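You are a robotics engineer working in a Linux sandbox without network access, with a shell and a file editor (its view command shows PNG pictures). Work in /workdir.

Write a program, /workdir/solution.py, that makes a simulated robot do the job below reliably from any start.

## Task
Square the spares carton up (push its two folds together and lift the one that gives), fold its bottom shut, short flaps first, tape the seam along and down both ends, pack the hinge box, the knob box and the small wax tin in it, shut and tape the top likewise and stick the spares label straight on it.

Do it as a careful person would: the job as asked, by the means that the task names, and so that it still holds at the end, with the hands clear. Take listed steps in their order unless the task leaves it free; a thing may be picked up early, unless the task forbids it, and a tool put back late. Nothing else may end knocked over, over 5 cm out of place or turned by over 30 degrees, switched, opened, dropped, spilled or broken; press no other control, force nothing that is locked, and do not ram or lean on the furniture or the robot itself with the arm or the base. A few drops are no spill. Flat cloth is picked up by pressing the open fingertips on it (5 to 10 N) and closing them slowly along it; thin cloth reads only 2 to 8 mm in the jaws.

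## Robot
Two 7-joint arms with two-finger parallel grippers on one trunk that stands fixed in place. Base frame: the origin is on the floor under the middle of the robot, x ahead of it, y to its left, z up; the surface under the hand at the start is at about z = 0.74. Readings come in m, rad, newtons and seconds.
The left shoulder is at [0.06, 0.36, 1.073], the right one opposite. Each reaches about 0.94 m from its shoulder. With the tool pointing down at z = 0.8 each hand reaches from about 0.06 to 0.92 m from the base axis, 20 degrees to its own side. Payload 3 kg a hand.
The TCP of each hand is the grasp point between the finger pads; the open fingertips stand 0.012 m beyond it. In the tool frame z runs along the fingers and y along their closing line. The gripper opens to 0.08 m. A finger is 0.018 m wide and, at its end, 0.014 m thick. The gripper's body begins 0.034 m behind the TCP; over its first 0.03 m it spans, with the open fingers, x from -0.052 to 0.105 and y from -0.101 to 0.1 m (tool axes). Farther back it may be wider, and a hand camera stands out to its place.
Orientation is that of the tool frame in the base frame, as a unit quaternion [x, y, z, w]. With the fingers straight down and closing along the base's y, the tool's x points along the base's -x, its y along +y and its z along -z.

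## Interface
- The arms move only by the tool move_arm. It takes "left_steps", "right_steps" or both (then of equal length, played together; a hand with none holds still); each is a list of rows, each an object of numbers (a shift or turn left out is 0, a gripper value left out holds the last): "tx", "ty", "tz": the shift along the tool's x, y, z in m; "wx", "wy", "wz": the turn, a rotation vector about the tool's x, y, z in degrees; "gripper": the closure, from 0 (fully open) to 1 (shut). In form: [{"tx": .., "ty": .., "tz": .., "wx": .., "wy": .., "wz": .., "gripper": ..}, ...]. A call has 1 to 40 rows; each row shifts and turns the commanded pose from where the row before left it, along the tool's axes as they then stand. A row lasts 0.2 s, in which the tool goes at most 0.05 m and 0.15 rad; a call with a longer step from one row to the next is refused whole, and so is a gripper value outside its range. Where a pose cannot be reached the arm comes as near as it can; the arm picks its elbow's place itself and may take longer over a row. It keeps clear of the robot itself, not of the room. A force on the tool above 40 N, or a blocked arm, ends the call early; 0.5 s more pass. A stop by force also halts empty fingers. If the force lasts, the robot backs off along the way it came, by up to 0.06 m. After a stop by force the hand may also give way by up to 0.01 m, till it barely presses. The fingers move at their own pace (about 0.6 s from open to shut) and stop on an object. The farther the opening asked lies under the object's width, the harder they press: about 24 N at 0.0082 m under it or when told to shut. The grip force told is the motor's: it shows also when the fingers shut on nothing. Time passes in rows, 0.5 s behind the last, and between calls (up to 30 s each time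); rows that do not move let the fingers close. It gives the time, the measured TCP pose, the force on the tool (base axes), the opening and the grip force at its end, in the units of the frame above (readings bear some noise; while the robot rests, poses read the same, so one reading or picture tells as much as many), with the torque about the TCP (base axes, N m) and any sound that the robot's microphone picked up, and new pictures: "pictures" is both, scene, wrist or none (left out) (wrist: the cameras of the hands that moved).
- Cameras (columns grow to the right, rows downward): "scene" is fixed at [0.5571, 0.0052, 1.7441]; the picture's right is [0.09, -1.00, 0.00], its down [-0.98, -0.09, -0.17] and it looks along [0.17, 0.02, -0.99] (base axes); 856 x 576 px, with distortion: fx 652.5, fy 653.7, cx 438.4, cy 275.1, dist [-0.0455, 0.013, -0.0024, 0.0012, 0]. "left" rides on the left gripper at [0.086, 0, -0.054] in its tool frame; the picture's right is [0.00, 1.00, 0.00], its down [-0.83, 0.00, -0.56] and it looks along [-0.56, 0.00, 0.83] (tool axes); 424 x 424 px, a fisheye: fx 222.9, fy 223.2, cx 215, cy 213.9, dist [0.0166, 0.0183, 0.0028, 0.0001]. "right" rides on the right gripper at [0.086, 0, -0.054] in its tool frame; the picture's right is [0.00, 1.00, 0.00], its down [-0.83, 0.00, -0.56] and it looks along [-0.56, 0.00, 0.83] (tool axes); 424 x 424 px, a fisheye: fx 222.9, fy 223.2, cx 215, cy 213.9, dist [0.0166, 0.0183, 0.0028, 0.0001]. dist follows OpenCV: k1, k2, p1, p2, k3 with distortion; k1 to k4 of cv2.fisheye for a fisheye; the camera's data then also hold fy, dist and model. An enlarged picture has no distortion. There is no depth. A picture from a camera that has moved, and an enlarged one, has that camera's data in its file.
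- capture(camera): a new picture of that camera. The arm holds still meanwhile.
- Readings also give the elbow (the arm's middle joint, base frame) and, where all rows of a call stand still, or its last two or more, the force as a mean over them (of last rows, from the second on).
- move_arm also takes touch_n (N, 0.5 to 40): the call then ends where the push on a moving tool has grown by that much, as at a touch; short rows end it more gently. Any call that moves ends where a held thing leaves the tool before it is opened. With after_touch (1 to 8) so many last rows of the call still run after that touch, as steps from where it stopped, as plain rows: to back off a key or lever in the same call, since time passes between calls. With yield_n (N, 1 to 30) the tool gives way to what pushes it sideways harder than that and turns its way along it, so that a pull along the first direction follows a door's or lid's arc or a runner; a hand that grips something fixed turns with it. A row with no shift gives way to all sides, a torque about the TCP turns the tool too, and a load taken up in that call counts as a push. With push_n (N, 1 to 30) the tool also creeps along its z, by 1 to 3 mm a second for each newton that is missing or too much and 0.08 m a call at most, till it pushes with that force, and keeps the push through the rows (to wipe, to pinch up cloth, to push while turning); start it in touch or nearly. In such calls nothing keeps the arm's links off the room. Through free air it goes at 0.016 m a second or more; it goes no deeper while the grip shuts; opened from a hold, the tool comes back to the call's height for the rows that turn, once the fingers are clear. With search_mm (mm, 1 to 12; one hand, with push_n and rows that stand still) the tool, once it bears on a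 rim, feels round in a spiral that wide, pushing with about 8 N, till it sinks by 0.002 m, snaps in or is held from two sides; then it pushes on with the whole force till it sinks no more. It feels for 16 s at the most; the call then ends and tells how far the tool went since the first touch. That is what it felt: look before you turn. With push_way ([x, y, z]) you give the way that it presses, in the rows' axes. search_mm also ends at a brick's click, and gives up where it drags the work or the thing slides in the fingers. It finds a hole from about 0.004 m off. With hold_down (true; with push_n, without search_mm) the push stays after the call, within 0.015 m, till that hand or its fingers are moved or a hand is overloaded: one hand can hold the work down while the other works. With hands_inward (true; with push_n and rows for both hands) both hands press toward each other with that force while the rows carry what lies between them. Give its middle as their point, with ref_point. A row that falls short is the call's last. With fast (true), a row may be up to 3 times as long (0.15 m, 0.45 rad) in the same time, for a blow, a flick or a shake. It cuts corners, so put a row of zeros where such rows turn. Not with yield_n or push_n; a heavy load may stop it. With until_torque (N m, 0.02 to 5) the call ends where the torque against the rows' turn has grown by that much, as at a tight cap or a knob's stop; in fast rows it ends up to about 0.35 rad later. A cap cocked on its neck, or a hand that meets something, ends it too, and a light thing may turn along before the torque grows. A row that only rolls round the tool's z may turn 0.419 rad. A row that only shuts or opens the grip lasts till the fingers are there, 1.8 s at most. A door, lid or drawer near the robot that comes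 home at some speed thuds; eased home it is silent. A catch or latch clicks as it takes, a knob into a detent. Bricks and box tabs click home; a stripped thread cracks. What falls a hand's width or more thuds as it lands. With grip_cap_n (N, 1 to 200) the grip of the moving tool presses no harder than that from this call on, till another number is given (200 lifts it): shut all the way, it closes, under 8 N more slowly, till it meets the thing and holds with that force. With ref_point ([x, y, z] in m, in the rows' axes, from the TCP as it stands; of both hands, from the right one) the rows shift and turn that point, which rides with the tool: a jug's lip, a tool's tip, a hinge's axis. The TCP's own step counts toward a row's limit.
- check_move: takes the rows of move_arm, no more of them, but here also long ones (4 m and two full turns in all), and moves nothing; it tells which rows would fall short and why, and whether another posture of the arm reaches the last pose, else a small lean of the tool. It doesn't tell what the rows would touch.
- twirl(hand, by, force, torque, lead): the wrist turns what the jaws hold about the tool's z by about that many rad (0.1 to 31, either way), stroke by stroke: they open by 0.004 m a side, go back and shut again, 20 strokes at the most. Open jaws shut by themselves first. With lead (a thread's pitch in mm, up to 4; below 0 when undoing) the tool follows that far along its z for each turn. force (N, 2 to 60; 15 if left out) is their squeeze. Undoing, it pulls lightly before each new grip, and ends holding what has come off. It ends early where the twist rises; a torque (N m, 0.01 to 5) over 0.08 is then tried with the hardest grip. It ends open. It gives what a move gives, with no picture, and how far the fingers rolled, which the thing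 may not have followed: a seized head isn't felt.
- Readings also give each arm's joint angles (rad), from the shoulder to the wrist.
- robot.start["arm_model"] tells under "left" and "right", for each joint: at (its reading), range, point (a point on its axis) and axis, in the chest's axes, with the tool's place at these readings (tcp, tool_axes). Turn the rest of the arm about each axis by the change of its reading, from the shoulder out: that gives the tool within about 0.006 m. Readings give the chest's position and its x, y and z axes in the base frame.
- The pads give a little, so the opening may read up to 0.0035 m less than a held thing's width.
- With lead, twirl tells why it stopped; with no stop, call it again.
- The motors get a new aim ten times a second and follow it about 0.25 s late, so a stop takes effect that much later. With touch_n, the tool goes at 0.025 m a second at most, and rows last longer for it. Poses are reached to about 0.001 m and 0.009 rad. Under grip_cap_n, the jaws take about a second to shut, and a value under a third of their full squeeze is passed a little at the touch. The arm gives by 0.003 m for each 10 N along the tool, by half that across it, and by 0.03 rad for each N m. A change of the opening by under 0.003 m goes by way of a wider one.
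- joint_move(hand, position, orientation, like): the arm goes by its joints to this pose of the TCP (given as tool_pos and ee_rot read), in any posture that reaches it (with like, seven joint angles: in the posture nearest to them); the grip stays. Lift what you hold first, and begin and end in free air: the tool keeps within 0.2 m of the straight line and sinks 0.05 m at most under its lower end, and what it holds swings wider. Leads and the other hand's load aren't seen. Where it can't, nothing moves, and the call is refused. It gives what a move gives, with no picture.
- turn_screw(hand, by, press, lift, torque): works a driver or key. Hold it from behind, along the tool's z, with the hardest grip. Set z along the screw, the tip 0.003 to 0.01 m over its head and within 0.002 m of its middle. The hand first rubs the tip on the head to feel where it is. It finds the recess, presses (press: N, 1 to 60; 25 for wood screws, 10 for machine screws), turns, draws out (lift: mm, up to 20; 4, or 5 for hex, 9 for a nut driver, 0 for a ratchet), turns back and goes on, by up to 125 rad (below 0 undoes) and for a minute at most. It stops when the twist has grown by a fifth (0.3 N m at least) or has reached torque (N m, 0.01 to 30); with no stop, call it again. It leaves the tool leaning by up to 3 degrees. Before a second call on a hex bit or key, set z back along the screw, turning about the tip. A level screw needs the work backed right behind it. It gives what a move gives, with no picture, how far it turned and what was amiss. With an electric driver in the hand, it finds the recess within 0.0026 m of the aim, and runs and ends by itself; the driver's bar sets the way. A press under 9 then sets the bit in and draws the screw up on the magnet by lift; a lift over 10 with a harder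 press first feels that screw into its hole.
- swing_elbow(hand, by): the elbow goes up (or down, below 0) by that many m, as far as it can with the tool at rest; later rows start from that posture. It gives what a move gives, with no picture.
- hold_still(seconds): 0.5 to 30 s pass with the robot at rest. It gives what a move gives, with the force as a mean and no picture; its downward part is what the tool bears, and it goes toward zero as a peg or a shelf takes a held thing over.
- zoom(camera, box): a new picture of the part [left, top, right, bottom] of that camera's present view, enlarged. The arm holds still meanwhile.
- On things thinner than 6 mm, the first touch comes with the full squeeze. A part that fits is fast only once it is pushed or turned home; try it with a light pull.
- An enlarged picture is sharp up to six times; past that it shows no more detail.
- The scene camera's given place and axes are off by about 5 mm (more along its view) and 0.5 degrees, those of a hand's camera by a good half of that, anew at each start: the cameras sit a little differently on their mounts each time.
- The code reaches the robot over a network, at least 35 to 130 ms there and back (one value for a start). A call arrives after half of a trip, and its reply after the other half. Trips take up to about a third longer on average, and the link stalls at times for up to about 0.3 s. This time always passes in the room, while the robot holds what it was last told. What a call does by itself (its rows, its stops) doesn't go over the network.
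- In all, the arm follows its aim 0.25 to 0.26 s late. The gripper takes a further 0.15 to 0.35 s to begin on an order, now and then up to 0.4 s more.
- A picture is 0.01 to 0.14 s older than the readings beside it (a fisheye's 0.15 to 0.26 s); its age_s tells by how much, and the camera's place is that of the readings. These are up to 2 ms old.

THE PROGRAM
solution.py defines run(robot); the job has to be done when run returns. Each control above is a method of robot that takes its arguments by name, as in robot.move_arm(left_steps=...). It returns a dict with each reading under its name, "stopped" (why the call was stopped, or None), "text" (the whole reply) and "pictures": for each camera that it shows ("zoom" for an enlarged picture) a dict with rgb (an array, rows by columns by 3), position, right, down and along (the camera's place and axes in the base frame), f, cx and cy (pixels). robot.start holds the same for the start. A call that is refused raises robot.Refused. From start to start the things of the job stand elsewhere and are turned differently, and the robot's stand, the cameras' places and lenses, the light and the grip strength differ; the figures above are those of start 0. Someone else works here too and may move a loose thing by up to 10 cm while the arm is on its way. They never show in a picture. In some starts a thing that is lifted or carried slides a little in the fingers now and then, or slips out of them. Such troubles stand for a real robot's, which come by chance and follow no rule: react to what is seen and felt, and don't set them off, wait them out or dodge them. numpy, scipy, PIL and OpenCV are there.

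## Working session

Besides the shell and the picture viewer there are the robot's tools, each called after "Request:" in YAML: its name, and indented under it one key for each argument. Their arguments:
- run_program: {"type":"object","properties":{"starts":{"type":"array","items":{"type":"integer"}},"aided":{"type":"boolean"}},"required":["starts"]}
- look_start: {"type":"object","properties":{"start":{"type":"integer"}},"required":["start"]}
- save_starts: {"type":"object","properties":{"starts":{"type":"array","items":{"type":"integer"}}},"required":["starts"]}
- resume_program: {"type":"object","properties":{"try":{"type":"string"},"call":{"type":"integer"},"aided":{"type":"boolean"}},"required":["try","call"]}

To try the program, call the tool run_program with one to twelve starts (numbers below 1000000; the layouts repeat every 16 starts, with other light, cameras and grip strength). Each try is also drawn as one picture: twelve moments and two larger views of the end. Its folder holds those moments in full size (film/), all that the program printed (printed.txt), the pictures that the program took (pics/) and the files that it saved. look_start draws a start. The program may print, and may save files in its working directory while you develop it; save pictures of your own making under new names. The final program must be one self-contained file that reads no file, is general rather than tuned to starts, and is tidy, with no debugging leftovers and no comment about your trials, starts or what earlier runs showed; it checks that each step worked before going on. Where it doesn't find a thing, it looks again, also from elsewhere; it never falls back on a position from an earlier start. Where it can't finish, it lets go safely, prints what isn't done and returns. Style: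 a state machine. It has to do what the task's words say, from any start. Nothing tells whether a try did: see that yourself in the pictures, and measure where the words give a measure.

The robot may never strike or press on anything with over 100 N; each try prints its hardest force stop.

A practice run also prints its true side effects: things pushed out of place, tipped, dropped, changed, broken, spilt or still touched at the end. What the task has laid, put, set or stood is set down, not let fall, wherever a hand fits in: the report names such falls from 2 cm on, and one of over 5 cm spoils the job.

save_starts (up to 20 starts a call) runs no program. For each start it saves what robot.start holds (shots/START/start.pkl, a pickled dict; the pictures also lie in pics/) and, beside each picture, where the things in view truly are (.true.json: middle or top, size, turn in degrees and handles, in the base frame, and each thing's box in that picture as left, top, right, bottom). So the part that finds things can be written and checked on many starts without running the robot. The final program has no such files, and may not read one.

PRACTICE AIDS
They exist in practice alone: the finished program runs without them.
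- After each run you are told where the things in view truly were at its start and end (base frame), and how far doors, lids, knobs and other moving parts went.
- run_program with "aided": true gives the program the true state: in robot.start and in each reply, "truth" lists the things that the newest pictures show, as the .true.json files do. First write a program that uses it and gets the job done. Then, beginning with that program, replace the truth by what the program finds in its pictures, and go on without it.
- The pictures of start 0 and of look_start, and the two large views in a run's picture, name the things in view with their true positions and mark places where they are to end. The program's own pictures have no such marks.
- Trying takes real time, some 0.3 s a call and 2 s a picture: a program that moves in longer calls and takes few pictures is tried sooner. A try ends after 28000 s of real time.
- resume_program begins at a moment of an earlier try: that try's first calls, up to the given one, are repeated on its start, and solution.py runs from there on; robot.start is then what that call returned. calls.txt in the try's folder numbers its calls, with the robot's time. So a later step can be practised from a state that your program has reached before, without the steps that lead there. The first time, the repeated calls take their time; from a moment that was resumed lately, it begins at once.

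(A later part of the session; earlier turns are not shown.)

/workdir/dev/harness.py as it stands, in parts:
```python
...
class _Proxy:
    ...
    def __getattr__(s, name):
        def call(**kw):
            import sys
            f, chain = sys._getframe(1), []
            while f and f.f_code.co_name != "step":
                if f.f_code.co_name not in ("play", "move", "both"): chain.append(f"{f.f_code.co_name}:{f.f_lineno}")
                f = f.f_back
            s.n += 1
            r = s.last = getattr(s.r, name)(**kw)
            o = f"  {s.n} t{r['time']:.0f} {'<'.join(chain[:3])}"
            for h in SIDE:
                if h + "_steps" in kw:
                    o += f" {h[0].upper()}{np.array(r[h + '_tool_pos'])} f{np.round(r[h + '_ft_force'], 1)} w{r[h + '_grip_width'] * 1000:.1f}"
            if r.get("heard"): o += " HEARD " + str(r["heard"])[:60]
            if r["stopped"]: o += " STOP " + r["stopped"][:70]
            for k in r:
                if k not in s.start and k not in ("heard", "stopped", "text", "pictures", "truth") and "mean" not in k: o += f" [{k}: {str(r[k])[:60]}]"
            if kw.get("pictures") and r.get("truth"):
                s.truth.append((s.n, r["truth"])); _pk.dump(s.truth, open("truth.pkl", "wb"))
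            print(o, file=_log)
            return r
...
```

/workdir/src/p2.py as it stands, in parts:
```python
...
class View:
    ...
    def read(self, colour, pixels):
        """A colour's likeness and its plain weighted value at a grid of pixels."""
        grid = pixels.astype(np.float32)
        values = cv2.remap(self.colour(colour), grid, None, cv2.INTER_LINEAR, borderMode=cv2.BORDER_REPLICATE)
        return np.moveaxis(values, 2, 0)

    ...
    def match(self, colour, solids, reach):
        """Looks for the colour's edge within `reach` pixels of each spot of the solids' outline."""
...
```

```bash
cd /workdir; cut -c1-200 runs/030_start3/log.txt | grep -E "STATE|SETBACK|STOP|HEARD|fit card|\[[a-z]" | grep -v "^  [0-9]* t[0-9]* [a-z_]*:[0-9]*.*w[0-9.]*$" | cut -c1-170 | head -90
```

```text
STATE survey after call 0 t0 
  1 t2 views:682<table_views:690<find:696 L[0.609 0.261 1.129] f[-0.4  0.2 -0.3] w80.0 R[ 0.61  -0.26   1.129] f[ 0.7 -0.6  0.8] w80.0 [left joints allow a turn about the
  2 t3 rest:230<views:683<table_views:690 L[0.609 0.261 1.129] f[ 0.5 -0.2  0.2] w80.0 R[ 0.61  -0.26   1.129] f[ 0.3 -0.2  0.8] w80.0 [left joints allow a turn about the
    fit card [ 0.693 -0.081  0.131  0.74 ] score 0.92 from [ 0.691 -0.078  0.   ]
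    fit card [ 0.693 -0.081  0.131  0.74 ] score 0.92 from [ 0.691 -0.084  0.   ]
  3 t11 views:682<survey:866 L[0.705 0.119 1.129] f[-0.5  0.5 -0.4] w80.0 R[ 0.705 -0.281  1.131] f[ 0.1 -0.6  0.6] w80.0 [left joints allow a turn about the tool's z of:
  4 t12 rest:230<views:683<survey:866 L[0.705 0.119 1.13 ] f[0.1 0.1 0. ] w80.0 R[ 0.705 -0.281  1.131] f[ 0.2 -0.7 -1.8] w80.0 [left joints allow a turn about the tool's
  5 t16 views:682<survey:866 L[0.605 0.072 1.089] f[ 0.6 -0.2  0.4] w80.0 R[ 0.605 -0.232  1.086] f[ 0.  -0.8 -0.1] w80.0 [left joints allow a turn about the tool's z of:
  6 t17 rest:230<views:683<survey:866 L[0.605 0.072 1.089] f[-0.1  0.   0.6] w80.0 R[ 0.605 -0.232  1.086] f[ 0.   0.8 -0.1] w80.0 [left joints allow a turn about the too
    fit card [ 0.698 -0.081  0.18   0.74  -0.    -0.001 -0.003  0.003] score 0.86 from [ 0.693 -0.081  0.131]
STATE clear_space after call 6 t17 
  7 t20 stand_by:902<clear_space:888 R[ 0.552 -0.41   1.101] f[-0.3  0.2  0.2] w80.0 [right joints allow a turn about the tool's z of: [3.142, -2.618]]
  8 t22 views:682<close_in:713<pick_up:770 L[0.755 0.181 0.889] f[ 0.8 -0.4  0.1] w80.0 [left joints allow a turn about the tool's z of: [2.967, -3.491]]
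  9 t23 rest:230<views:683<close_in:713 L[0.754 0.181 0.888] f[ 0.   0.  -0.7] w80.0 [left joints allow a turn about the tool's z of: [2.967, -3.491]]
  10 t25 pick_up:772<clear_space:892 L[0.756 0.184 0.807] f[ 0.7 -0.5 -0.4] w80.0 [left joints allow a turn about the tool's z of: [2.967, -3.491]]
  11 t28 pick_up:773<clear_space:892 L[0.757 0.185 0.769] f[ 0.1 -0.3  0.6] w80.0 [left joints allow a turn about the tool's z of: [2.967, -3.491]]
  12 t29 grip:225<pick_up:775<clear_space:892 L[0.757 0.185 0.769] f[ 0.2 -0.3 -0.3] w54.1 [left joints allow a turn about the tool's z of: [2.967, -3.491]]
  13 t31 pick_up:780<clear_space:892 L[0.756 0.184 0.829] f[ 0.1  0.2 -0.5] w54.1 [left joints allow a turn about the tool's z of: [2.967, -3.491]]
  14 t34 set_down:796<clear_space:894 L[0.67  0.383 0.795] f[-0.4  0.1 -0.6] w54.1 [left joints allow a turn about the tool's z of: [3.142, -3.665]]
  15 t36 set_down:797<clear_space:894 L[0.669 0.381 0.769] f[ 0.8 -0.3 -0.9] w54.1 STOP stopped in row 3 (left hand): the force on the tool changed by as much [left joint
  16 t37 grip:225<release:791<set_down:798 L[0.669 0.381 0.769] f[-0.7  0.2  0.4] w70.1 [left joints allow a turn about the tool's z of: [3.142, -3.665]]
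  17 t39 set_down:800<clear_space:894 L[0.67  0.381 0.86 ] f[ 0.1 -0.1 -0.2] w70.1 [left joints allow a turn about the tool's z of: [3.142, -3.665]]
STATE clear_space after call 17 t39 
STATE place_flat after call 17 t39 
  18 t42 views:682<look_at_flat:907<place_flat:927 L[0.665 0.039 1.014] f[-0.6  0.5 -0.3] w70.1 R[ 0.665 -0.202  1.013] f[-0.3  0.5  1. ] w80.0 [left joints allow a turn 
  19 t43 rest:230<views:683<look_at_flat:907 L[0.665 0.039 1.014] f[0.6 0.5 0.2] w70.1 R[ 0.665 -0.202  1.013] f[ 0.3 -0.8  0.1] w80.0 [left joints allow a turn about the
    fit card [ 0.698 -0.081  0.444  0.74 ] score 0.83 from [ 0.698 -0.081  0.18 ]
  20 t46 place_flat:930 L[0.696 0.055 0.792] f[ 0.  -0.6 -0.1] w39.9 R[ 0.696 -0.216  0.795] f[-0.3  0.6 -0.8] w40.0 [left joints allow a turn about the tool's z of: [5.5
  21 t48 place_flat:931 L[0.698 0.054 0.762] f[-3.3  2.5  7.8] w39.6 R[ 0.701 -0.213  0.765] f[-3.9 -0.7  8.9] w40.3 [left joints allow a turn about the tool's z of: [5.5
  22 t50 place_flat:932 L[0.647 0.083 0.762] f[1.2 0.3 5.5] w40.1 R[ 0.649 -0.183  0.765] f[ 1.4 -2.7  7.5] w40.0 [left joints allow a turn about the tool's z of: [5.76, 
  23 t51 place_flat:933 L[0.645 0.084 0.791] f[ 0.3 -0.2  0.3] w40.0 R[ 0.647 -0.184  0.794] f[-0.3  0.3  0.3] w40.0 [left joints allow a turn about the tool's z of: [5.7
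  24 t54 views:682<look_at_flat:907<place_flat:927 L[0.611 0.07  1.013] f[-0.8 -0.2  0.1] w40.0 R[ 0.611 -0.169  1.015] f[-0.6  0.2  0. ] w40.0 [left joints allow a turn 
  25 t55 rest:230<views:683<look_at_flat:907 L[0.611 0.07  1.013] f[ 0.6 -0.6 -0.7] w40.0 R[ 0.611 -0.169  1.015] f[0.1 0.7 0.3] w40.0 [left joints allow a turn about the
    fit card [ 0.65  -0.052  0.046  0.74 ] score 0.82 from [ 0.645 -0.05   0.   ]
STATE square_up after call 25 t55 
  26 t59 square_up:945 L[0.65  0.161 0.789] f[-0.3 -0.3 -0.6] w40.0 R[ 0.651 -0.265  0.794] f[-0.2  0.1 -0.2] w40.0 [left joints allow a turn about the tool's z of: [6.10
  27 t61 square_up:946 L[0.65  0.158 0.754] f[ 0.1 -0.1  0.5] w40.0 R[ 0.648 -0.264  0.761] f[ 0.  -0.1  0.6] w40.0 [left joints allow a turn about the tool's z of: [6.10
  28 t62 square_up:947 L[0.65  0.159 0.754] f[ 0.2 -0.3 -0.1] w40.0 R[ 0.65  -0.261  0.761] f[ 0.7 -0.2 -0.7] w40.0 [left joints allow a turn about the tool's z of: [6.10
  29 t64 square_up:948 L[0.651 0.147 0.754] f[-0.9 20.   1.3] w40.3 R[ 0.651 -0.252  0.76 ] f[  0.5 -19.7   2.4] w40.0 [left joints allow a turn about the tool's z of: [6
  30 t67 square_up:949 L[0.651 0.146 0.784] f[ 0.5 21.1  1.5] w40.3 R[ 0.651 -0.252  0.759] f[  0.5 -21.6  -1.4] w40.0 [left joints allow a turn about the tool's z of: [6
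  31 t71 square_up:950 L[0.65  0.015 0.952] f[0.2 6.9 1.6] w40.1 R[ 0.649 -0.161  0.892] f[ 0.6 -6.2 -3.1] w39.8 [left joints allow a turn about the tool's z of: [6.109, 
  32 t73 square_up:954 L[0.65  0.081 0.877] f[0.1 1.5 0.1] w40.2 R[ 0.649 -0.229  0.869] f[ 0.5 -0.2  0.8] w40.2 [left joints allow a turn about the tool's z of: [6.109, 
  33 t76 square_up:956 L[0.649 0.089 0.771] f[-0.7  3.1 -0.4] w40.0 R[ 0.649 -0.26   0.869] f[ 1.1 -3.9  3. ] w40.2 [left joints allow a turn about the tool's z of: [6.10
  34 t79 square_up:957 R[ 0.65  -0.319  0.857] f[-0.2  0.6  0.3] w40.2 [right joints allow a turn about the tool's z of: [1.222, -5.585]]
  35 t80 square_up:958 L[0.649 0.119 0.772] f[0.1 0.2 0.1] w40.0 [left joints allow a turn about the tool's z of: [6.109, -0.873]]
  36 t83 square_up:959 L[0.601 0.208 1.018] f[0.  0.2 0.4] w40.0 R[ 0.6   -0.353  1.05 ] f[-0.5  0.5 -0.1] w40.2 [left joints allow a turn about the tool's z of: [4.712, 
  37 t88 views:682<inspect:730<square_up:962 L[0.562 0.07  1.177] f[ 0.7 -0.1 -0.9] w40.0 R[ 0.562 -0.231  1.176] f[ 0.2 -0.1 -0.3] w40.2 [left joints allow a turn about 
  38 t88 rest:230<views:683<inspect:730 L[0.562 0.07  1.177] f[-0.4  0.5 -0.1] w40.0 R[ 0.562 -0.231  1.176] f[-0.4 -0.2 -0.2] w40.2 [left joints allow a turn about the t
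    fit card [ 0.65  -0.082 -0.41  56.81  -7.299 -0.887  0.871 -0.455] score 0.90 from [ 0.65  -0.082  0.046]
STATE stand_up after call 38 t88 lying
  39 t91 stand_by:902<stand_up:979 L[0.552 0.313 1.099] f[ 0.7 -0.2 -0.4] w40.0 [left joints allow a turn about the tool's z of: [2.967, -2.793]]
  40 t94 stand_up:980 R[ 0.487 -0.124  0.88 ] f[ 0.4  0.  -0.6] w56.0 [right joints allow a turn about the tool's z of: [3.665, -4.014]]
  41 t96 stand_up:981 R[ 0.546 -0.127  0.884] f[ 0.2 -0.3 -0.8] w56.0 [right joints allow a turn about the tool's z of: [3.665, -4.014]]
  42 t97 grip:225<stand_up:982 R[ 0.546 -0.127  0.883] f[-0.1 -0.4  0.8] w2.8 [right joints allow a turn about the tool's z of: [3.665, -4.014]]
  43 t100 stand_up:986 R[ 0.706 -0.093  0.985] f[ 1.5 -1.8  5.2] w2.8 [right joints allow a turn about the tool's z of: [3.665, -2.269]]
  44 t102 grip:225<stand_up:987 R[ 0.706 -0.092  0.986] f[ 0.9  1.1 -0.2] w40.4 [right joints allow a turn about the tool's z of: [3.665, -2.269]]
  45 t105 views:682<inspect:730<stand_up:988 L[0.554 0.099 1.175] f[-0.6  0.3 -0.5] w40.0 R[ 0.553 -0.196  1.171] f[-0.2 -1.   0.4] w40.2 [left joints allow a turn about 
  46 t106 rest:230<views:683<inspect:730 L[0.554 0.099 1.175] f[ 1.3 -0.4  1.2] w40.0 R[ 0.553 -0.196  1.171] f[-0.7  0.1  0.3] w40.2 [left joints allow a turn about the 
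    fit card [  0.696  -0.021 -99.382  55.569 -40.881  -8.013   1.468  -1.886] score 0.60 from [  0.64  -0.05 -90.  ]
    fit card [  0.675  -0.043 -98.954  74.34   -8.701 -13.85    6.146  -1.256] score 0.26 from [  0.64  -0.11 -90.  ]
    fit card [  0.695  -0.021 -99.093  55.365 -15.966  -8.313   1.255  -2.139] score 0.80 from [  0.64   0.01 -90.  ]
STATE fold_short_flaps after call 46 t106 inverted
  47 t111 fold_short_flaps:1002 L[0.757 0.146 0.952] f[0.4 0.2 0.2] w79.9 R[ 0.632 -0.191  0.952] f[-0.1  0.1  0.4] w80.1 [left joints allow a turn about the tool's z of:
  48 t116 fold_short_flaps:1003 L[0.705 0.095 0.878] f[0.3 0.1 3.9] w79.9 R[ 0.686 -0.136  0.879] f[0.6 0.2 4.5] w80.1 [left joints allow a turn about the tool's z of: [4
  49 t118 fold_short_flaps:1005 L[0.705 0.097 0.977] f[-0.3 -0.3  0.4] w79.9 R[ 0.687 -0.14   0.977] f[-1.   0.  -0.1] w80.1 [left joints allow a turn about the tool's z 
  50 t122 views:682<inspect:730<fold_short_flaps:1007 L[0.607 0.128 1.175] f[ 0.4 -0.6  0. ] w79.9 R[ 0.607 -0.172  1.175] f[-0.3 -0.5  0.2] w80.1 [left joints allow a tu
  51 t123 rest:230<views:683<inspect:730 L[0.607 0.129 1.175] f[-0.8 -0.5  0.1] w79.9 R[ 0.608 -0.172  1.175] f[0.3 0.2 0.1] w80.1 [left joints allow a turn about the too
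    fit card [  0.693  -0.02  -99.997  86.582  -3.005 -10.717  67.061  66.35 ] score 0.66 from [  0.695  -0.021 -99.093]
STATE turn_lengthwise after call 51 t123 inverted
  52 t125 stand_by:902<swivel:1021<turn_lengthwise:1033 L[0.551 0.311 1.098] f[-0.1  0.3 -0.2] w79.9 [left joints allow a turn about the tool's z of: [2.967, -2.793]]
  53 t127 swivel:1022<turn_lengthwise:1033 R[ 0.611 -0.004  1.046] f[-0.1  1.1 -0.6] w45.0 [right joints allow a turn about the tool's z of: [3.491, -2.618]]
  54 t129 swivel:1023<turn_lengthwise:1033 R[ 0.614 -0.006  0.99 ] f[0.  0.4 0.1] w45.0 [right joints allow a turn about the tool's z of: [3.491, -2.618]]
  55 t130 grip:225<swivel:1024<turn_lengthwise:1033 R[ 0.614 -0.006  0.99 ] f[ 0.9 -0.3  0.2] w3.0 [right joints allow a turn about the tool's z of: [3.491, -2.618]]
  56 t135 swivel:1026<turn_lengthwise:1033 R[ 0.641 -0.133  0.99 ] f[-1.7  0.3  6.8] w3.0 [right joints allow a turn about the tool's z of: [5.411, -0.698]]
  57 t136 grip:225<swivel:1027<turn_lengthwise:1033 R[ 0.641 -0.133  0.99 ] f[ 0.4  1.  -0.7] w40.0 [right joints allow a turn about the tool's z of: [5.411, -0.698]]
  58 t141 views:682<inspect:730<swivel:1028 L[0.552 0.102 1.177] f[-0.1 -0.7  0.7] w79.9 R[ 0.552 -0.201  1.171] f[ 0.   0.8 -0.5] w40.0 [left joints allow a turn about t
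  59 t142 rest:230<views:683<inspect:730 L[0.552 0.101 1.177] f[0.  0.5 0.5] w79.9 R[ 0.552 -0.201  1.172] f[ 0.2  0.  -0.8] w40.0 [left joints allow a turn about the too
    fit card [  0.641  -0.05   -0.907  87.681  -4.394 -13.077  66.65   66.665] score 0.63 from [ 0.64 -0.05  0.  ]
STATE spread_back_flap after call 59 t142 inverted
  60 t145 spread_back_flap:1045 L[0.642 0.015 1.001] f[-0.4 -0.5 -0.1] w39.9 R[ 0.639 -0.113  0.978] f[-0.1  0.6 -0.6] w40.0 [left joints allow a turn about the tool's z 
  61 t148 spread_back_flap:1046 L[0.644 0.084 0.966] f[-0.1 -1.4  4.5] w40.3 R[ 0.641 -0.125  0.982] f[0.9 1.3 0.3] w40.0 [left joints allow a turn about the tool's z of:
  62 t150 spread_back_flap:1047 L[0.643 0.067 1.   ] f[-0.9 -0.4 -0.4] w40.2 R[ 0.641 -0.113  0.981] f[-0.3 -0.2 -0.3] w40.0 [left joints allow a turn about the tool's z 
  63 t152 views:682<inspect:730<spread_back_flap:1048 L[0.555 0.102 1.177] f[1.1 0.  0.5] w40.2 R[ 0.555 -0.198  1.176] f[0.5 0.5 0.6] w40.0 [left joints allow a turn abo
  64 t153 rest:230<views:683<inspect:730 L[0.556 0.102 1.177] f[ 0.4 -0.4  0.4] w40.2 R[ 0.555 -0.198  1.176] f[-0.6 -0.4 -0.1] w40.0 [left joints allow a turn about the 
    fit card [  0.641  -0.046  -1.494  86.63   -5.332 -28.775  61.678  66.4  ] score 0.69 from [ 0.641 -0.05  -0.907]
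STATE fold_long_flaps after call 64 t153 inverted
  65 t156 fold_long_flaps:1060 L[ 0.641 -0.026  0.978] f[-0.2 -0.2 -0.1] w80.0 R[ 0.637 -0.144  1.028] f[-0.7 -1.  -0.1] w40.0 [left joints allow a turn about the tool's 
  66 t157 fold_long_flaps:1062 L[ 0.643 -0.025  0.933] f[-1.3 -0.7  3.6] w80.0 [left joints allow a turn about the tool's z of: [3.142, -3.142]]
  67 t159 fold_long_flaps:1063 R[ 0.639 -0.142  1.012] f[-2.5  0.3  8.9] w40.0 [right joints allow a turn about the tool's z of: [4.014, -1.745]]
  68 t161 fold_long_flaps:1064 R[ 0.641 -0.089  0.998] f[ 0.5 -2.5  4.1] w39.9 [right joints allow a turn about the tool's z of: [0.873, -0.698]]
```

View /workdir/runs/030_start3/film.png

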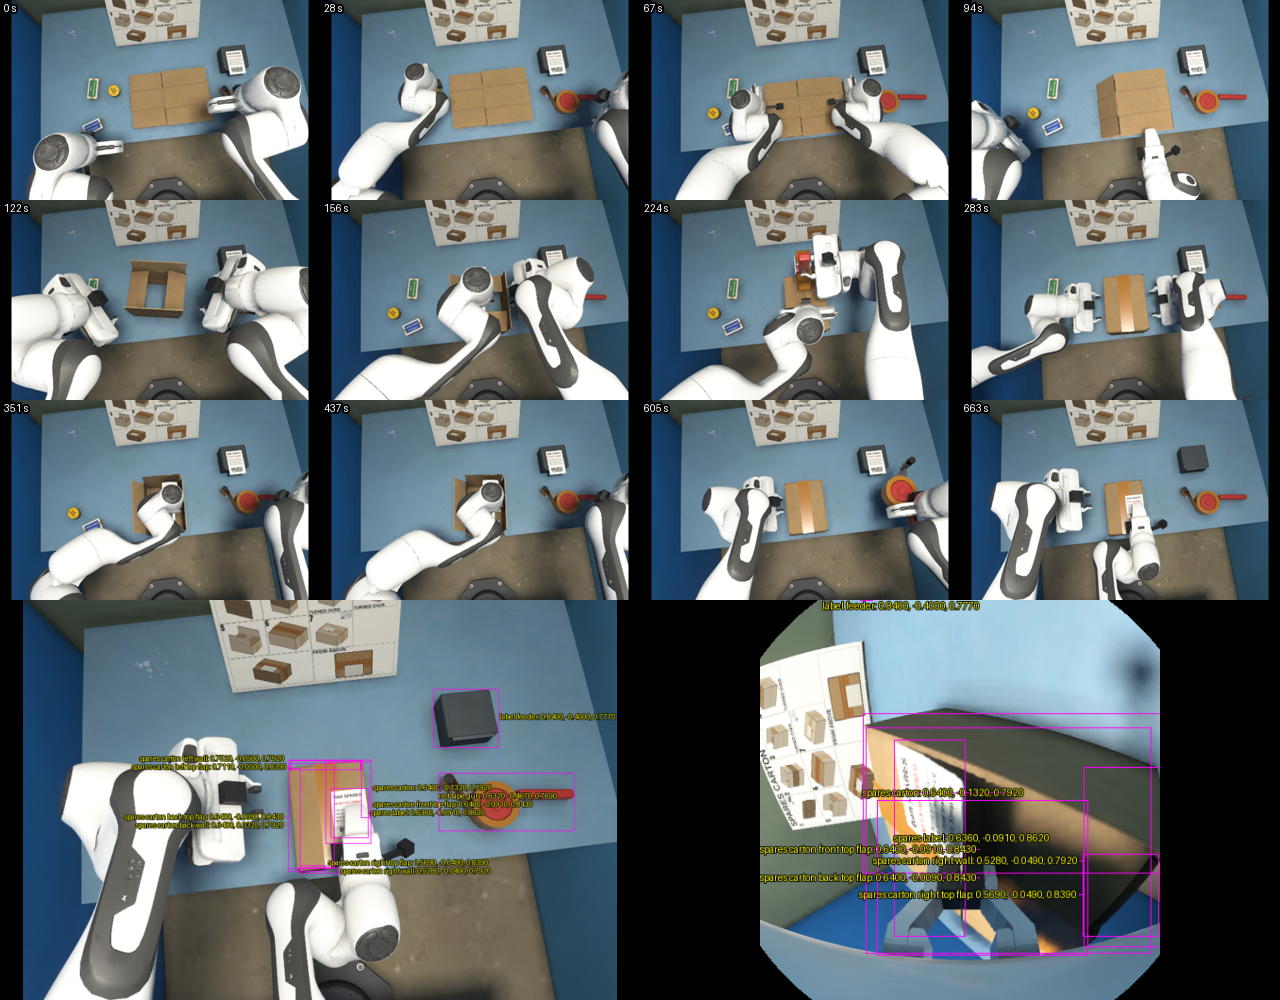

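```bash
cd /workdir; sed -i 's/and "mean" not in k:/and "mean" not in k and "allow" not in k:/' dev/harness.py; cat > dev/lg.py <<'E'
# lg.py RUN from to  | lg.py RUN s (summary)
import sys,re
L=open(f'/workdir/runs/{sys.argv[1]}/log.txt').read().splitlines(); n=0
def c(l):
    l=re.sub(r' \[(left|right) joints allow.*?\]\]','',l); l=re.sub(r'\[ +','[',l); l=re.sub(r' +\]',']',l); l=re.sub(r' +',' ',l); l=re.sub(r'(?<![0-9])0\.(?=\d)','.',l)
    l=re.sub(r'STOP stopped in row (\d+) \((.)\w+ hand\): the force on the tool changed by as much',r'TOUCH\2\1',l); l=l.replace('STOP stopped in ','STOP ')
    l=re.sub(r'(rest|grip|views|press):\d+<',r'\1<',l); l=re.sub(r'<(clear_space|table_views):\d+','',l); return l.strip()
for l in L:
    m=re.match(r'  (\d+) t',l)
    if m: n=int(m[1])
    if sys.argv[2]=='s':
        if l.startswith('STATE'): print(l.split()[1]+'@'+l.split()[4],end=' ')
        elif 'SETBACK' in l or ('STOP' in l and 'as much' not in l) or 'outside' in l: print('\n  ',c(l)[:230])
    elif sys.argv[2]=='f':
        if 'fit '+(sys.argv[3] if sys.argv[3:] else '') in l: print(n,c(l))
    elif int(sys.argv[2])<=n<=int(sys.argv[3]) and 'rest:' not in l.split('<')[0]+'' or (int(sys.argv[2])<=n<=int(sys.argv[3]) and 'views' not in l): print(c(l)[:200])
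print()
E
python3 dev/lg.py 030_start3 s; python3 dev/lg.py 030_start9 s; python3 dev/lg.py 030_start0 s
```

```text
survey@0 clear_space@6 clear_space@17 place_flat@17 square_up@25 stand_up@38 fold_short_flaps@46 turn_lengthwise@51 spread_back_flap@59 fold_long_flaps@64 tape_seam@75 turn_over@114 
   115 t275 turn_over:1153 L[.647 .092 .973] f[1.6 -.6 -.4] w79.8 R[.638 -.19 .969] f[1.5 -.1 -.9] w80.1 STOP row 15 (left hand): the arm was blocked; the commanded pose [the left forearm leant on something, up to 28 N:] [stops so fa

   SETBACK turn_over: Setback('the arm stopped in row 15 (left hand): the arm was blocked; the commanded pose is now the measured one')
turn_over@117 spread_back_flap@128 pack@133 
   148 t361 grip<pack:1188 L[.648 -.072 .807] f[-.7 2.7 20.2] w27.3 STOP row 1 (left hand): the force on the tool passed its limit a [stops so far: 2, the hardest at 47 N] [stopped in row 1 (left hand): the force on the tool passed i

   SETBACK pack: Setback('the arm stopped in row 1 (left hand): the force on the tool passed its limit at 47 N (the readings are from after the stop); the commanded pose is now the measured one')
pack@150 pack@169 turn_crosswise@182 fold_short_flaps@190 turn_lengthwise@195 fold_long_flaps@203 tape_seam@214 fetch_label@252 stick_label@265 
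survey@0 clear_space@6 clear_space@17 clear_space@26 clear_space@37 clear_space@46 clear_space@57 place_flat@57 square_up@65 stand_up@78 fold_short_flaps@86 turn_lengthwise@91 spread_back_flap@99 fold_long_flaps@104 tape_seam@115 
   146 t325 tape_seam:1136 L[.646 .101 1.031] f[-.6 -.3 -.4] w30.8 R[.433 -.125 1.153] f[.8 .2 -4.5] w21.6 STOP row 9 (right hand): the arm was blocked; the commanded pose [the right forearm leant on something, up to 27 N:] [stops so

   SETBACK tape_seam: Setback('the arm stopped in row 9 (right hand): the arm was blocked; the commanded pose is now the measured one')

   149 t328 set_down:796<let_go:669<run:646 R[.434 -.126 1.153] f[-.4 1.1 -3.2] w21.6 STOP row 2 (right hand): the arm was blocked (forearm on somethi [the right forearm leant on something, up to 31 N:] [stops so far: 2] [stopped in 
tape_seam@149 
   158 t343 views<close_in:713<pick_up:770 R[.434 -.127 1.152] f[.5 .1 .5] w70.3 HEARD thud STOP row 2 (right hand): the arm was blocked (hand on something [the right forearm leant on something, up to 29 N:] [stops so far: 3] [stoppe

   SETBACK tape_seam: Setback('the arm stopped in row 2 (right hand): the arm was blocked (hand on something outside); the commanded pose is now the measured one')

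   161 t348 set_down:796<let_go:669<run:646 R[.433 -.115 1.153] f[.4 -.5 .4] w80.2 STOP row 2 (right hand): the arm was blocked (forearm on somethi [the right forearm leant on something, up to 43 N:] [hardest press of base, trunk or 
tape_seam@161 
   SETBACK tape_seam: Setback('the tape gun is not to be seen')
tape_seam@183 
   SETBACK tape_seam: Setback('the tape gun is not to be seen')

survey@0 clear_space@6 clear_space@17 clear_space@28 
   SETBACK clear_space: Setback('the small wax tin could not be made out')
clear_space@47 
   SETBACK clear_space: Setback('the small wax tin could not be made out')
clear_space@66 
   SETBACK clear_space: Setback('the small wax tin could not be made out')
clear_space@85 
   SETBACK clear_space: Setback('the small wax tin could not be made out')
```

```bash
cd /workdir; python3 dev/lg.py 030_start3 65 182
```

```text
65 t156 fold_long_flaps:1060 L[.641 -.026 .978] f[-.2 -.2 -.1] w80.0 R[.637 -.144 1.028] f[-.7 -1. -.1] w40.0
66 t157 fold_long_flaps:1062 L[.643 -.025 .933] f[-1.3 -.7 3.6] w80.0
67 t159 fold_long_flaps:1063 R[.639 -.142 1.012] f[-2.5 .3 8.9] w40.0
68 t161 fold_long_flaps:1064 R[.641 -.089 .998] f[.5 -2.5 4.1] w39.9
69 t164 fold_long_flaps:1065 L[.644 .094 1.033] f[.6 -.5 0.] w80.0
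70 t167 fold_long_flaps:1067 L[.646 .1 .978] f[-.1 .4 .5] w40.2 R[.641 -.098 .988] f[.4 -.6 6.3] w40.0
71 t170 fold_long_flaps:1069 L[.641 .005 .985] f[-2.5 2.4 3.3] w40.1
72 t172 fold_long_flaps:1074 L[.64 -.021 .942] f[.2 -3.7 5.7] w40.1 R[.642 -.072 .939] f[-2.8 3. 5.7] w40.1
73 t174 fold_long_flaps:1076 L[.643 .037 1.031] f[-.7 .3 .4] w40.1 R[.638 -.126 1.029] f[-.5 -.7 .7] w39.9
74 t176 views<inspect:730<fold_long_flaps:1077 L[.554 .105 1.177] f[-.7 .1 0.] w40.1 R[.555 -.197 1.175] f[-.3 -.1 -.1] w39.9
fit card [.641 -.05 -2.252 89.791 42.446 42.225 87.236 87.202] score .66 from [.641 -.046 -1.494]
STATE tape_seam after call 75 t178 inverted
76 t180 hold_shut:1093<tape_seam:1108 L[.609 -.05 1.003] f[-1.1 0. -.6] w79.9
77 t182 hold_shut:1095<tape_seam:1108 L[.61 -.048 .986] f[.3 .3 -.4] w73.2
78 t184 hold_shut:1095<tape_seam:1108 L[.612 -.049 .978] f[-1.2 .7 1.4] w54.9
79 t185 hold_shut:1095<tape_seam:1108 L[.612 -.05 .967] f[-1.5 -.2 4.8] w42.2
80 t187 hold_shut:1095<tape_seam:1108 L[.612 -.049 .953] f[2.7 .3 6.4] w30.9
81 t188 press<hold_shut:1096<tape_seam:1108 L[.612 -.049 .938] f[1.6 .1 11.] w30.5
82 t189 rest<press<hold_shut:1096 L[.612 -.049 .938] f[1.9 .5 10.9] w30.5
83 t190 press<hold_shut:1096<tape_seam:1108 L[.612 -.049 .938] f[-1.2 .4 12.9] w30.5
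84 t194 views<close_in:713<pick_up:770 R[.639 -.506 .89] f[-.4 .6 -.4] w80.0
fit red [.635 -.466 82.443 .74] score .74 from [.628 -.469 83.397]
86 t197 pick_up:772<tape_seam:1109 R[.646 -.505 .803] f[-.8 -.5 .6] w44.2
87 t199 pick_up:773<tape_seam:1109 R[.647 -.503 .768] f[.3 0. -.2] w44.2
88 t200 grip<pick_up:775<tape_seam:1109 R[.646 -.503 .768] f[-.1 -.2 0.] w21.9
89 t202 pick_up:780<tape_seam:1109 R[.647 -.503 .831] f[-.9 .1 -4.6] w21.9
90 t211 tape_seam:1111 R[.723 -.189 1.134] f[0. -.8 -4.7] w21.9
91 t213 tape_seam:1111 R[.825 -.058 1.14] f[.4 .4 -4.2] w21.9
92 t215 tape_seam:1112 R[.82 -.057 1.045] f[.4 -.3 -4.6] w21.9
93 t217 tape_seam:1115 R[.802 -.056 1.047] f[4.9 -.6 -3.7] w21.9
94 t218 tape_seam:1115 R[.799 -.057 1.048] f[6.5 .1 -4.1] w22.0 HEARD rip
95 t222 tape_seam:1122 R[.779 -.055 1.111] f[1.4 -.5 1.8] w21.8 HEARD rip, rip
96 t224 tape_seam:1123 R[.718 -.052 1.114] f[.9 -.1 3.7] w21.8 HEARD rip
97 t228 tape_seam:1124 L[.645 .01 .957] f[.3 -.1 0.] w31.0
98 t230 press<tape_seam:1125 L[.643 .013 .939] f[.1 1.1 6.5] w31.1
99 t231 rest<press<tape_seam:1125 L[.643 .013 .939] f[-.7 .1 7.] w31.1
100 t232 press<tape_seam:1125 L[.643 .013 .938] f[-2.1 .2 14.8] w31.1
101 t237 tape_seam:1126 R[.389 -.04 1.024] f[-.7 -.6 1.6] w22.3 HEARD rip, rip, rip, rip
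102 t242 tape_seam:1127 R[.368 -.038 1.] f[-5.6 -.1 -3.8] w21.9 HEARD rip
103 t244 tape_seam:1129 R[.369 -.039 .966] f[-6. -.3 -3.8] w21.9 HEARD rip
104 t246 tape_seam:1132 R[.407 -.04 1.008] f[-3.3 -.4 -3.5] w21.9
105 t248 tape_seam:1132 R[.432 -.041 1.028] f[-4.2 .8 -4.3] w21.9 HEARD snap
106 t250 tape_seam:1135 R[.393 -.039 1.027] f[.1 .1 -3.7] w21.9
107 t252 tape_seam:1136 L[.641 .055 1.031] f[-.6 0. -.6] w31.0 R[.435 -.193 1.155] f[0. -.6 -4.2] w21.9
108 t257 tape_seam:1137 R[.548 -.404 1.028] f[.2 -.1 -4.6] w21.9
109 t262 set_down:796<tape_seam:1138 R[.648 -.502 .794] f[-.2 -.1 -3.9] w21.9
110 t264 set_down:797<tape_seam:1138 R[.645 -.506 .769] f[-.4 .3 -1.8] w21.9 STOP row 3 (right hand): the force on the tool changed by as muc [stopped in row 3 (right hand): the force on the tool chan
111 t265 grip<release:791<set_down:798 R[.646 -.504 .769] f[-.4 -.1 .6] w37.8
112 t267 set_down:800<tape_seam:1138 R[.646 -.502 .858] f[.5 0. .9] w37.8
113 t271 views<inspect:730<tape_seam:1139 L[.555 .101 1.175] f[.2 0. .6] w31.0 R[.555 -.202 1.175] f[.1 .2 -.6] w37.8
fit card [.642 -.051 -1.762 89.563 85.842 86.703 90.201 83.124] score .66 from [.641 -.05 -2.252]
STATE turn_over after call 114 t272 inverted
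115 t275 turn_over:1153 L[.647 .092 .973] f[1.6 -.6 -.4] w79.8 R[.638 -.19 .969] f[1.5 -.1 -.9] w80.1 STOP row 15 (left hand): the arm was blocked; the commanded pose [the left forearm leant on someth
SETBACK turn_over: Setback('the arm stopped in row 15 (left hand): the arm was blocked; the commanded pose is now the measured one')
116 t277 let_go:667<run:646<run:1329 L[.644 .093 1.07] f[.8 0. 0.] w79.8 [the left forearm leant on something, up to 15 N:] [stops so far: 1]
117 t279 let_go:667<run:646<run:1329 R[.638 -.191 1.07] f[-.2 -.7 .2] w80.1 [stops so far: 1]
STATE turn_over after call 117 t279 inverted
118 t283 turn_over:1153 L[.647 .068 .86] f[.5 .6 .9] w79.8 R[.639 -.17 .862] f[-.4 -.3 .2] w80.1 [stops so far: 1]
119 t285 turn_over:1155 L[.646 .047 .861] f[1.1 11.8 -.7] w80.1 R[.64 -.15 .859] f[-.3 -11.3 .5] w80.1 [stops so far: 1]
120 t287 turn_over:1156 L[.648 .046 .892] f[-.8 11.9 -.8] w80.1 R[.641 -.15 .887] f[.8 -12.3 -.1] w80.1 [stops so far: 1]
121 t290 turn_over:1157 L[.647 .045 .94] f[-.8 10. -1.9] w80.1 R[.639 -.147 .937] f[-.4 -8.9 -.1] w80.1 [stops so far: 1]
122 t296 turn_over:1158 L[.647 .044 .939] f[2.7 10.8 -1.2] w80.0 R[.641 -.147 .937] f[-.2 -11.7 .9] w80.1 [stops so far: 1]
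123 t298 turn_over:1159 L[.647 .047 .851] f[-.3 9.2 -.4] w80.1 R[.64 -.149 .849] f[-.5 -10.9 .1] w80.1 [stops so far: 1]
124 t300 turn_over:1160 L[.648 .047 .821] f[-.2 1.1 1.1] w80.0 R[.64 -.15 .82] f[0. -.7 .4] w80.1 STOP row 3 (right hand): the force on the tool changed by as muc [stops so far: 1] [stopped in row 3 (
125 t302 turn_over:1162 L[.649 .076 .827] f[.3 -.5 -.2] w80.0 R[.639 -.18 .825] f[-.4 -.6 -.6] w80.1 [stops so far: 1]
126 t305 turn_over:1163 L[.648 .17 1.039] f[.1 -.5 .1] w80.0 R[.636 -.27 1.042] f[-.5 .2 .4] w80.1 [stops so far: 1]
127 t310 views<inspect:730<turn_over:1165 L[.555 .1 1.12] f[.1 .2 .5] w80.0 R[.556 -.202 1.12] f[-.3 -.1 -.2] w80.1 [stops so far: 1]
fit card [.641 -.053 -2.351 90.46 -2.089 -2.228 1.7 -2.164] score .54 from [.642 -.051 -1.762]
fit card [.641 -.07 2.798 86.752 6.525 -10.373 1.26 -1.49] score .41 from [.642 -.111 -1.762]
fit card [.641 -.051 -2.731 90.759 -3.706 -.303 1.539 -2.347] score .54 from [.642 .009 -1.762]
fit card [.603 -.049 -2.608 92.529 -3.472 -.442 0. .963] score .11 from [.582 -.051 -1.762]
fit card [.604 -.089 10.04 100.998 12.292 -3.199 0. 6.782] score .07 from [.582 -.111 -1.762]
fit card [.576 .002 -3.298 86.015 -.192 26.633 0. -1.752] score .07 from [.582 .009 -1.762]
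fit card [.64 -.051 -2.552 90.486 -3.485 -1.006 2.228 -75.307] score .51 from [.702 -.051 -1.762]
fit card [.733 -.077 -11.99 98.581 6.461 -6.224 0. -10.153] score .09 from [.702 -.111 -1.762]
fit card [.724 -.021 11.944 83.978 -11.359 10.218 0. -10.381] score .12 from [.702 .009 -1.762]
STATE spread_back_flap after call 128 t311 upright
129 t316 spread_back_flap:1045 L[.643 .013 .923] f[-.2 0. -.3] w39.7 R[.64 -.114 .9] f[.1 0. .6] w39.9 [stops so far: 1]
130 t318 spread_back_flap:1046 L[.647 .08 .886] f[1.3 -3.6 5.] w39.6 R[.636 -.129 .901] f[.9 4.2 -.3] w39.9 [stops so far: 1]
131 t320 spread_back_flap:1047 L[.646 .063 .92] f[-.3 -.6 .1] w39.7 R[.637 -.118 .901] f[.3 .2 -.5] w39.9 [stops so far: 1]
132 t323 views<inspect:730<spread_back_flap:1048 L[.554 .099 1.121] f[.1 .4 .5] w39.7 R[.555 -.203 1.12] f[.3 -.2 .2] w39.9 [stops so far: 1]
fit card [.64 -.048 -3.795 91.642 -4.22 -30.693 1.965 -2.154] score .58 from [.641 -.053 -2.351]
fit card [.641 -.088 -1.925 92.152 19.366 -56.601 1.519 -1.514] score .48 from [.641 -.113 -2.351]
fit card [.64 -.047 -3.771 91.583 -5.021 -30.007 1.832 -2.172] score .62 from [.641 .007 -2.351]
STATE pack after call 133 t324 upright
134 t327 stand_by:902<pack:1172 R[.551 -.408 1.099] f[.1 .5 -.8] w39.9 [stops so far: 1]
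135 t330 views<close_in:713<pick_up:770 L[.774 .282 .886] f[-.2 -.3 -1.] w80.1 [stops so far: 1]
fit green [.778 .284 171.21 .74] score .99 from [.775 .282 170.462]
137 t333 pick_up:772<pack:1173 L[.779 .285 .802] f[-.1 .1 1.] w69.9 [stops so far: 1]
138 t335 pick_up:773<pack:1173 L[.778 .283 .765] f[-.9 -.4 .5] w69.9 [stops so far: 1]
139 t337 grip<pick_up:775<pack:1173 L[.778 .283 .765] f[-.2 0. .4] w47.5 [stops so far: 1]
140 t339 pick_up:780<pack:1173 L[.778 .282 .824] f[.8 .5 -1.9] w47.5 [stops so far: 1]
141 t344 pack:1175 L[.648 -.069 .942] f[.9 -.5 -1.4] w47.5 [stops so far: 1]
142 t351 pack:1177 L[.645 -.069 .776] f[.5 0. -1.9] w47.5 TOUCHl7 [stops so far: 1] [stopped in row 7 (left hand): the force on the tool changed by as much as was asked; the c]
143 t353 grip<release:791<pack:1180 L[.645 -.068 .777] f[.1 -.6 -.5] w63.6 [stops so far: 1]
144 t355 pack:1184 L[.608 -.067 .811] f[.1 -.9 .8] w63.6 [stops so far: 1]
145 t356 grip<pack:1185 L[.608 -.066 .811] f[.1 -.1 1.2] w.0 [stops so far: 1]
146 t358 pack:1186 L[.606 -.068 .784] f[-.1 -1.4 -1.1] w.0 TOUCHl3 [stops so far: 1] [stopped in row 3 (left hand): the force on the tool changed by as much as was asked; the c]
147 t360 pack:1187 L[.642 -.071 .796] f[.5 -1.1 23.7] w.0 [stops so far: 1]
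148 t361 grip<pack:1188 L[.648 -.072 .807] f[-.7 2.7 20.2] w27.3 STOP row 1 (left hand): the force on the tool passed its limit a [stops so far: 2, the hardest at 47 N] [stopped in row 1 (left hand): 
SETBACK pack: Setback('the arm stopped in row 1 (left hand): the force on the tool passed its limit at 47 N (the readings are from after the stop); the commanded pose is now the measured one')
149 t365 let_go:667<run:646<run:1329 L[.646 -.073 1.062] f[.6 .4 -.4] w22.2 [stops so far: 2, the hardest at 47 N]
150 t366 let_go:667<run:646<run:1329 R[.55 -.407 1.099] f[.8 .4 .6] w39.9 [stops so far: 2, the hardest at 47 N]
STATE pack after call 150 t366 upright
151 t366 stand_by:902<pack:1172 R[.55 -.41 1.099] f[-.4 1. 1.] w39.9 [stops so far: 2, the hardest at 47 N]
152 t370 views<close_in:713<pick_up:770 L[.592 .291 .893] f[-.4 -.2 -.5] w79.7 [stops so far: 2, the hardest at 47 N]
fit blue [.597 .29 109.636 .74] score .97 from [.593 .291 109.256]
154 t373 pick_up:772<pack:1173 L[.598 .289 .809] f[-.9 -.5 -1.2] w73.6 [stops so far: 2, the hardest at 47 N]
155 t375 pick_up:773<pack:1173 L[.598 .29 .77] f[-.1 0. -.1] w73.6 [stops so far: 2, the hardest at 47 N]
156 t377 grip<pick_up:775<pack:1173 L[.598 .29 .77] f[0. -.5 .8] w51.7 [stops so far: 2, the hardest at 47 N]
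157 t379 pick_up:780<pack:1173 L[.597 .291 .83] f[.1 0. -2.2] w51.5 [stops so far: 2, the hardest at 47 N]
158 t384 pack:1175 L[.612 -.067 .941] f[.1 -.4 -.8] w51.5 [stops so far: 2, the hardest at 47 N]
159 t391 pack:1177 L[.609 -.068 .8] f[1.1 -.5 -1.7] w51.5 TOUCHl6 [stops so far: 2, the hardest at 47 N] [stopped in row 6 (left hand): the force on the tool changed by as much as was asked; the c]
160 t392 grip<release:791<pack:1180 L[.609 -.069 .803] f[-1.6 -.7 5.4] w67.3 [stops so far: 2, the hardest at 47 N]
161 t394 pack:1184 L[.643 -.069 .811] f[3.2 .3 2.2] w67.5 [stops so far: 2, the hardest at 47 N]
162 t396 grip<pack:1185 L[.643 -.069 .811] f[.5 .5 .6] w.0 [stops so far: 2, the hardest at 47 N]
163 t397 pack:1186 L[.642 -.07 .796] f[-1. -.5 .2] w.0 TOUCHl2 [stops so far: 2, the hardest at 47 N] [stopped in row 2 (left hand): the force on the tool changed by as much as was asked; the c]
164 t399 pack:1187 L[.64 -.069 .786] f[1.6 -.3 9.1] w.0 [stops so far: 2, the hardest at 47 N]
165 t401 grip<pack:1188 L[.64 -.069 .786] f[-.6 .6 0.] w80.0 [stops so far: 2, the hardest at 47 N]
166 t402 grip<pack:1189 L[.64 -.069 .786] f[-.1 -1. .2] w50.3 [stops so far: 2, the hardest at 47 N]
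167 t405 pack:1190 L[.636 -.068 .944] f[.5 .4 .7] w50.3 [stops so far: 2, the hardest at 47 N]
168 t408 views<inspect:730<pack:1191 L[.554 .104 1.122] f[-.5 -.5 -.3] w50.3 R[.553 -.199 1.121] f[-.7 .7 .4] w39.9 [stops so far: 2, the hardest at 47 N]
fit card [.644 -.045 -6.57 91.601 -5.74 -29.585 6.129 -1.768] score .47 from [.64 -.047 -3.771]
fit card [.64 -.081 -5.61 90.064 16.955 -53.8 4.134 -2.071] score .37 from [.64 -.107 -3.771]
fit card [.63 -.046 -5.151 101.24 -6.436 -30.482 4.674 -13.226] score .31 from [.64 .013 -3.771]
fit card [.579 -.039 -5.876 90.738 -5.348 -28.969 1.832 -3.46] score .11 from [.58 -.047 -3.771]
fit card [.64 -.083 -4.82 88.95 17.418 -41.825 -14.485 -1.576] score .29 from [.58 -.107 -3.771]
fit card [.618 .006 -17.152 103.806 1.383 -29.745 6.115 1.142] score .11 from [.58 .013 -3.771]
fit card [.705 -.053 -7.558 91.573 -5.397 -31.047 1.832 -4.243] score .17 from [.7 -.047 -3.771]
fit card [.7 -.088 -6.079 93.138 16.947 -18.051 -40.384 -9.492] score .24 from [.7 -.107 -3.771]
fit card [.699 -.032 11.061 93.935 -7.663 -21.284 1.832 -8.558] score .07 from [.7 .013 -3.771]
STATE pack after call 169 t408 upright
170 t413 stand_by:902<pack:1172 R[.549 -.409 1.099] f[.7 .5 -.9] w39.9 [stops so far: 2, the hardest at 47 N]
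171 t416 views<close_in:713<pick_up:770 L[.67 .382 .887] f[.4 .6 .3] w79.9 [stops so far: 2, the hardest at 47 N]
fit yellow [.67 .38 16.102 .74] score .50 from [.67 .38 15.73]
fit yellow [.67 .38 .141 .74] score .49 from [.669 .379 0.]
173 t419 pick_up:772<pack:1173 L[.67 .382 .806] f[.7 -.4 -.1] w79.9 [stops so far: 2, the hardest at 47 N]
174 t421 pick_up:773<pack:1173 L[.671 .378 .771] f[0. .2 .4] w79.9 [stops so far: 2, the hardest at 47 N]
175 t423 grip<pick_up:775<pack:1173 L[.671 .378 .771] f[1.4 -.2 -.1] w54.2 [stops so far: 2, the hardest at 47 N]
176 t425 pick_up:780<pack:1173 L[.67 .378 .832] f[-.3 .4 .5] w54.2 [stops so far: 2, the hardest at 47 N]
177 t430 pack:1175 L[.644 -.069 .941] f[-.5 -.6 .1] w54.2 [stops so far: 2, the hardest at 47 N]
178 t436 pack:1177 L[.645 -.07 .804] f[.6 0. -.4] w54.2 TOUCHl5 [stops so far: 2, the hardest at 47 N] [stopped in row 5 (left hand): the force on the tool changed by as much as was asked; the c]
179 t438 grip<release:791<pack:1180 L[.647 -.07 .805] f[.7 .1 .3] w70.2 [stops so far: 2, the hardest at 47 N]
180 t440 pack:1190 L[.638 -.065 .952] f[0. .6 -.3] w70.2 [stops so far: 2, the hardest at 47 N]
181 t443 views<inspect:730<pack:1191 L[.556 .106 1.121] f[.2 .9 -.4] w70.2 R[.557 -.194 1.12] f[-.7 -.6 .1] w39.9 [stops so far: 2, the hardest at 47 N]
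fit card [.644 -.045 -6.631 91.492 -5.776 -29.462 7.326 -2.241] score .49 from [.644 -.045 -6.57]
fit card [.64 -.085 -4.351 88.689 18.052 -41.93 6.086 -1.988] score .29 from [.644 -.105 -6.57]
fit card [.644 -.045 -6.72 91.566 -5.79 -29.519 6.016 -2.221] score .48 from [.644 .015 -6.57]
fit card [.606 -.081 -4.654 87.289 17.865 -55.142 9.065 7.651] score .19 from [.584 -.045 -6.57]
fit card [.638 -.085 -4.789 89.392 18.396 -43.906 -13.213 -1.673] score .27 from [.584 -.105 -6.57]
fit card [.628 -.043 -7.234 103.656 -6.826 -31.346 7.066 -5.775] score .33 from [.584 .015 -6.57]
fit card [.704 -.051 -5.997 91.48 -6.962 -29.58 6.129 -5.305] score .18 from [.704 -.045 -6.57]
fit card [.702 -.09 -6.601 91.15 18.556 -20.7 6.129 -13.121] score .23 from [.704 -.105 -6.57]
fit card [.696 -.036 10.456 90.475 -4.815 -27.273 6.129 -16.168] score .11 from [.704 .015 -6.57]
STATE turn_crosswise after call 182 t444 upright
```

```bash
cd /workdir; python3 dev/lg.py 030_start0 28 40;  python3 dev/lg.py 030_start9 141 147; grep -n "^14[4-6]\b" runs/030_start9/calls.txt | cut -c1-300; ls runs/030_start0/pics | head -30 | tr '\n' ' '
```

```text
28 t55 set_down:800 L[.769 .398 .86] f[0. .2 -1.5] w67.6
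STATE clear_space after call 28 t55
29 t58 stand_by:902 L[.552 .456 1.102] f[-.1 1. -.2] w67.6
30 t62 views<close_in:713<pick_up:770 R[.814 -.12 .888] f[-1.1 -.3 .5] w79.9
fit yellow [.837 -.104 -.186 .74] score .43 from [.836 -.102 .433]
fit yellow [.837 -.104 -.653 .74] score .44 from [.837 -.104 0.]
32 t67 views<table_views<find:696 L[.607 .259 1.126] f[.4 1.1 -.5] w67.6 R[.608 -.259 1.127] f[.9 .1 .4] w79.9
fit yellow [.84 -.104 -.353 .74] score .90 from [.837 -.101 0.]
fit yellow [.837 -.101 .045 .74] score .80 from [.816 -.08 0.]
fit yellow [.839 -.104 -.356 .74] score .92 from [.834 -.104 0.]
fit yellow [.836 -.105 .285 .74] score .70 from [.81 -.119 0.]
34 t72 views<close_in:713<pick_up:770 R[.818 -.119 .886] f[.3 -.4 -.3] w79.9
fit yellow [.837 -.104 -.976 .74] score .42 from [.839 -.104 -.356]
fit yellow [.837 -.104 -.423 .74] score .42 from [.837 -.104 0.]
36 t78 views<table_views<find:696 L[.609 .26 1.126] f[.6 -.2 .6] w67.6 R[.609 -.261 1.129] f[.3 .6 .3] w79.9
fit yellow [.839 -.104 -.185 .74] score .90 from [.837 -.101 0.]
fit yellow [.838 -.1 .21 .74] score .78 from [.816 -.08 0.]
fit yellow [.839 -.104 -.199 .74] score .88 from [.834 -.104 0.]
fit yellow [.836 -.105 .189 .74] score .72 from [.81 -.119 0.]
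38 t83 views<close_in:713<pick_up:770 R[.821 -.123 .888] f[.8 -.3 0.] w79.9
fit yellow [.837 -.104 -.146 .74] score .43 from [.839 -.104 -.185]
fit yellow [.837 -.104 .137 .74] score .43 from [.837 -.104 0.]
40 t88 views<table_views<find:696 L[.609 .26 1.128] f[1.1 .1 .5] w67.6 R[.606 -.259 1.129] f[-.1 .2 -.5] w79.9

141 t314 tape_seam:1127 R[.371 .013 1.002] f[-4.6 .2 -3.2] w21.6 HEARD rip
142 t316 tape_seam:1129 R[.372 .014 .969] f[-5.5 -.2 -4.4] w21.6 HEARD rip
143 t318 tape_seam:1132 R[.409 .011 1.01] f[-4.4 -.1 -4.6] w21.6
144 t320 tape_seam:1132 R[.435 .01 1.028] f[-5.3 -1.1 -3.7] w21.6 HEARD snap
145 t323 tape_seam:1135 R[.398 .012 1.029] f[-.8 -.1 -3.8] w21.6
146 t325 tape_seam:1136 L[.646 .101 1.031] f[-.6 -.3 -.4] w30.8 R[.433 -.125 1.153] f[.8 .2 -4.5] w21.6 STOP row 9 (right hand): the arm was blocked; the commanded pose [the right forearm leant on som
SETBACK tape_seam: Setback('the arm stopped in row 9 (right hand): the arm was blocked; the commanded pose is now the measured one')
147 t327 let_go:667<run:646<run:1329 L[.645 .102 1.072] f[1.4 -.5 .6] w30.8 [the right forearm leant on something, up to 13 N:] [stops so far: 1]

144:144 320.2 s move_arm
145:145 322.9 s move_arm
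146:146 325.3 s move_arm
000_left.json 000_left.png 000_right.json 000_right.png 000_scene.json 000_scene.png 002_left.json 002_left.png 002_right.json 002_right.png 005_left.json 005_left.png 005_right.json 005_right.png 008_left.json 008_left.png 008_right.json 008_right.png 012_left.json 012_left.png 026_left.json 026_left.png 040_right.json 040_right.png 043_left.json 043_left.png 043_right.json 043_right.png 046_right.json 046_right.png 
```

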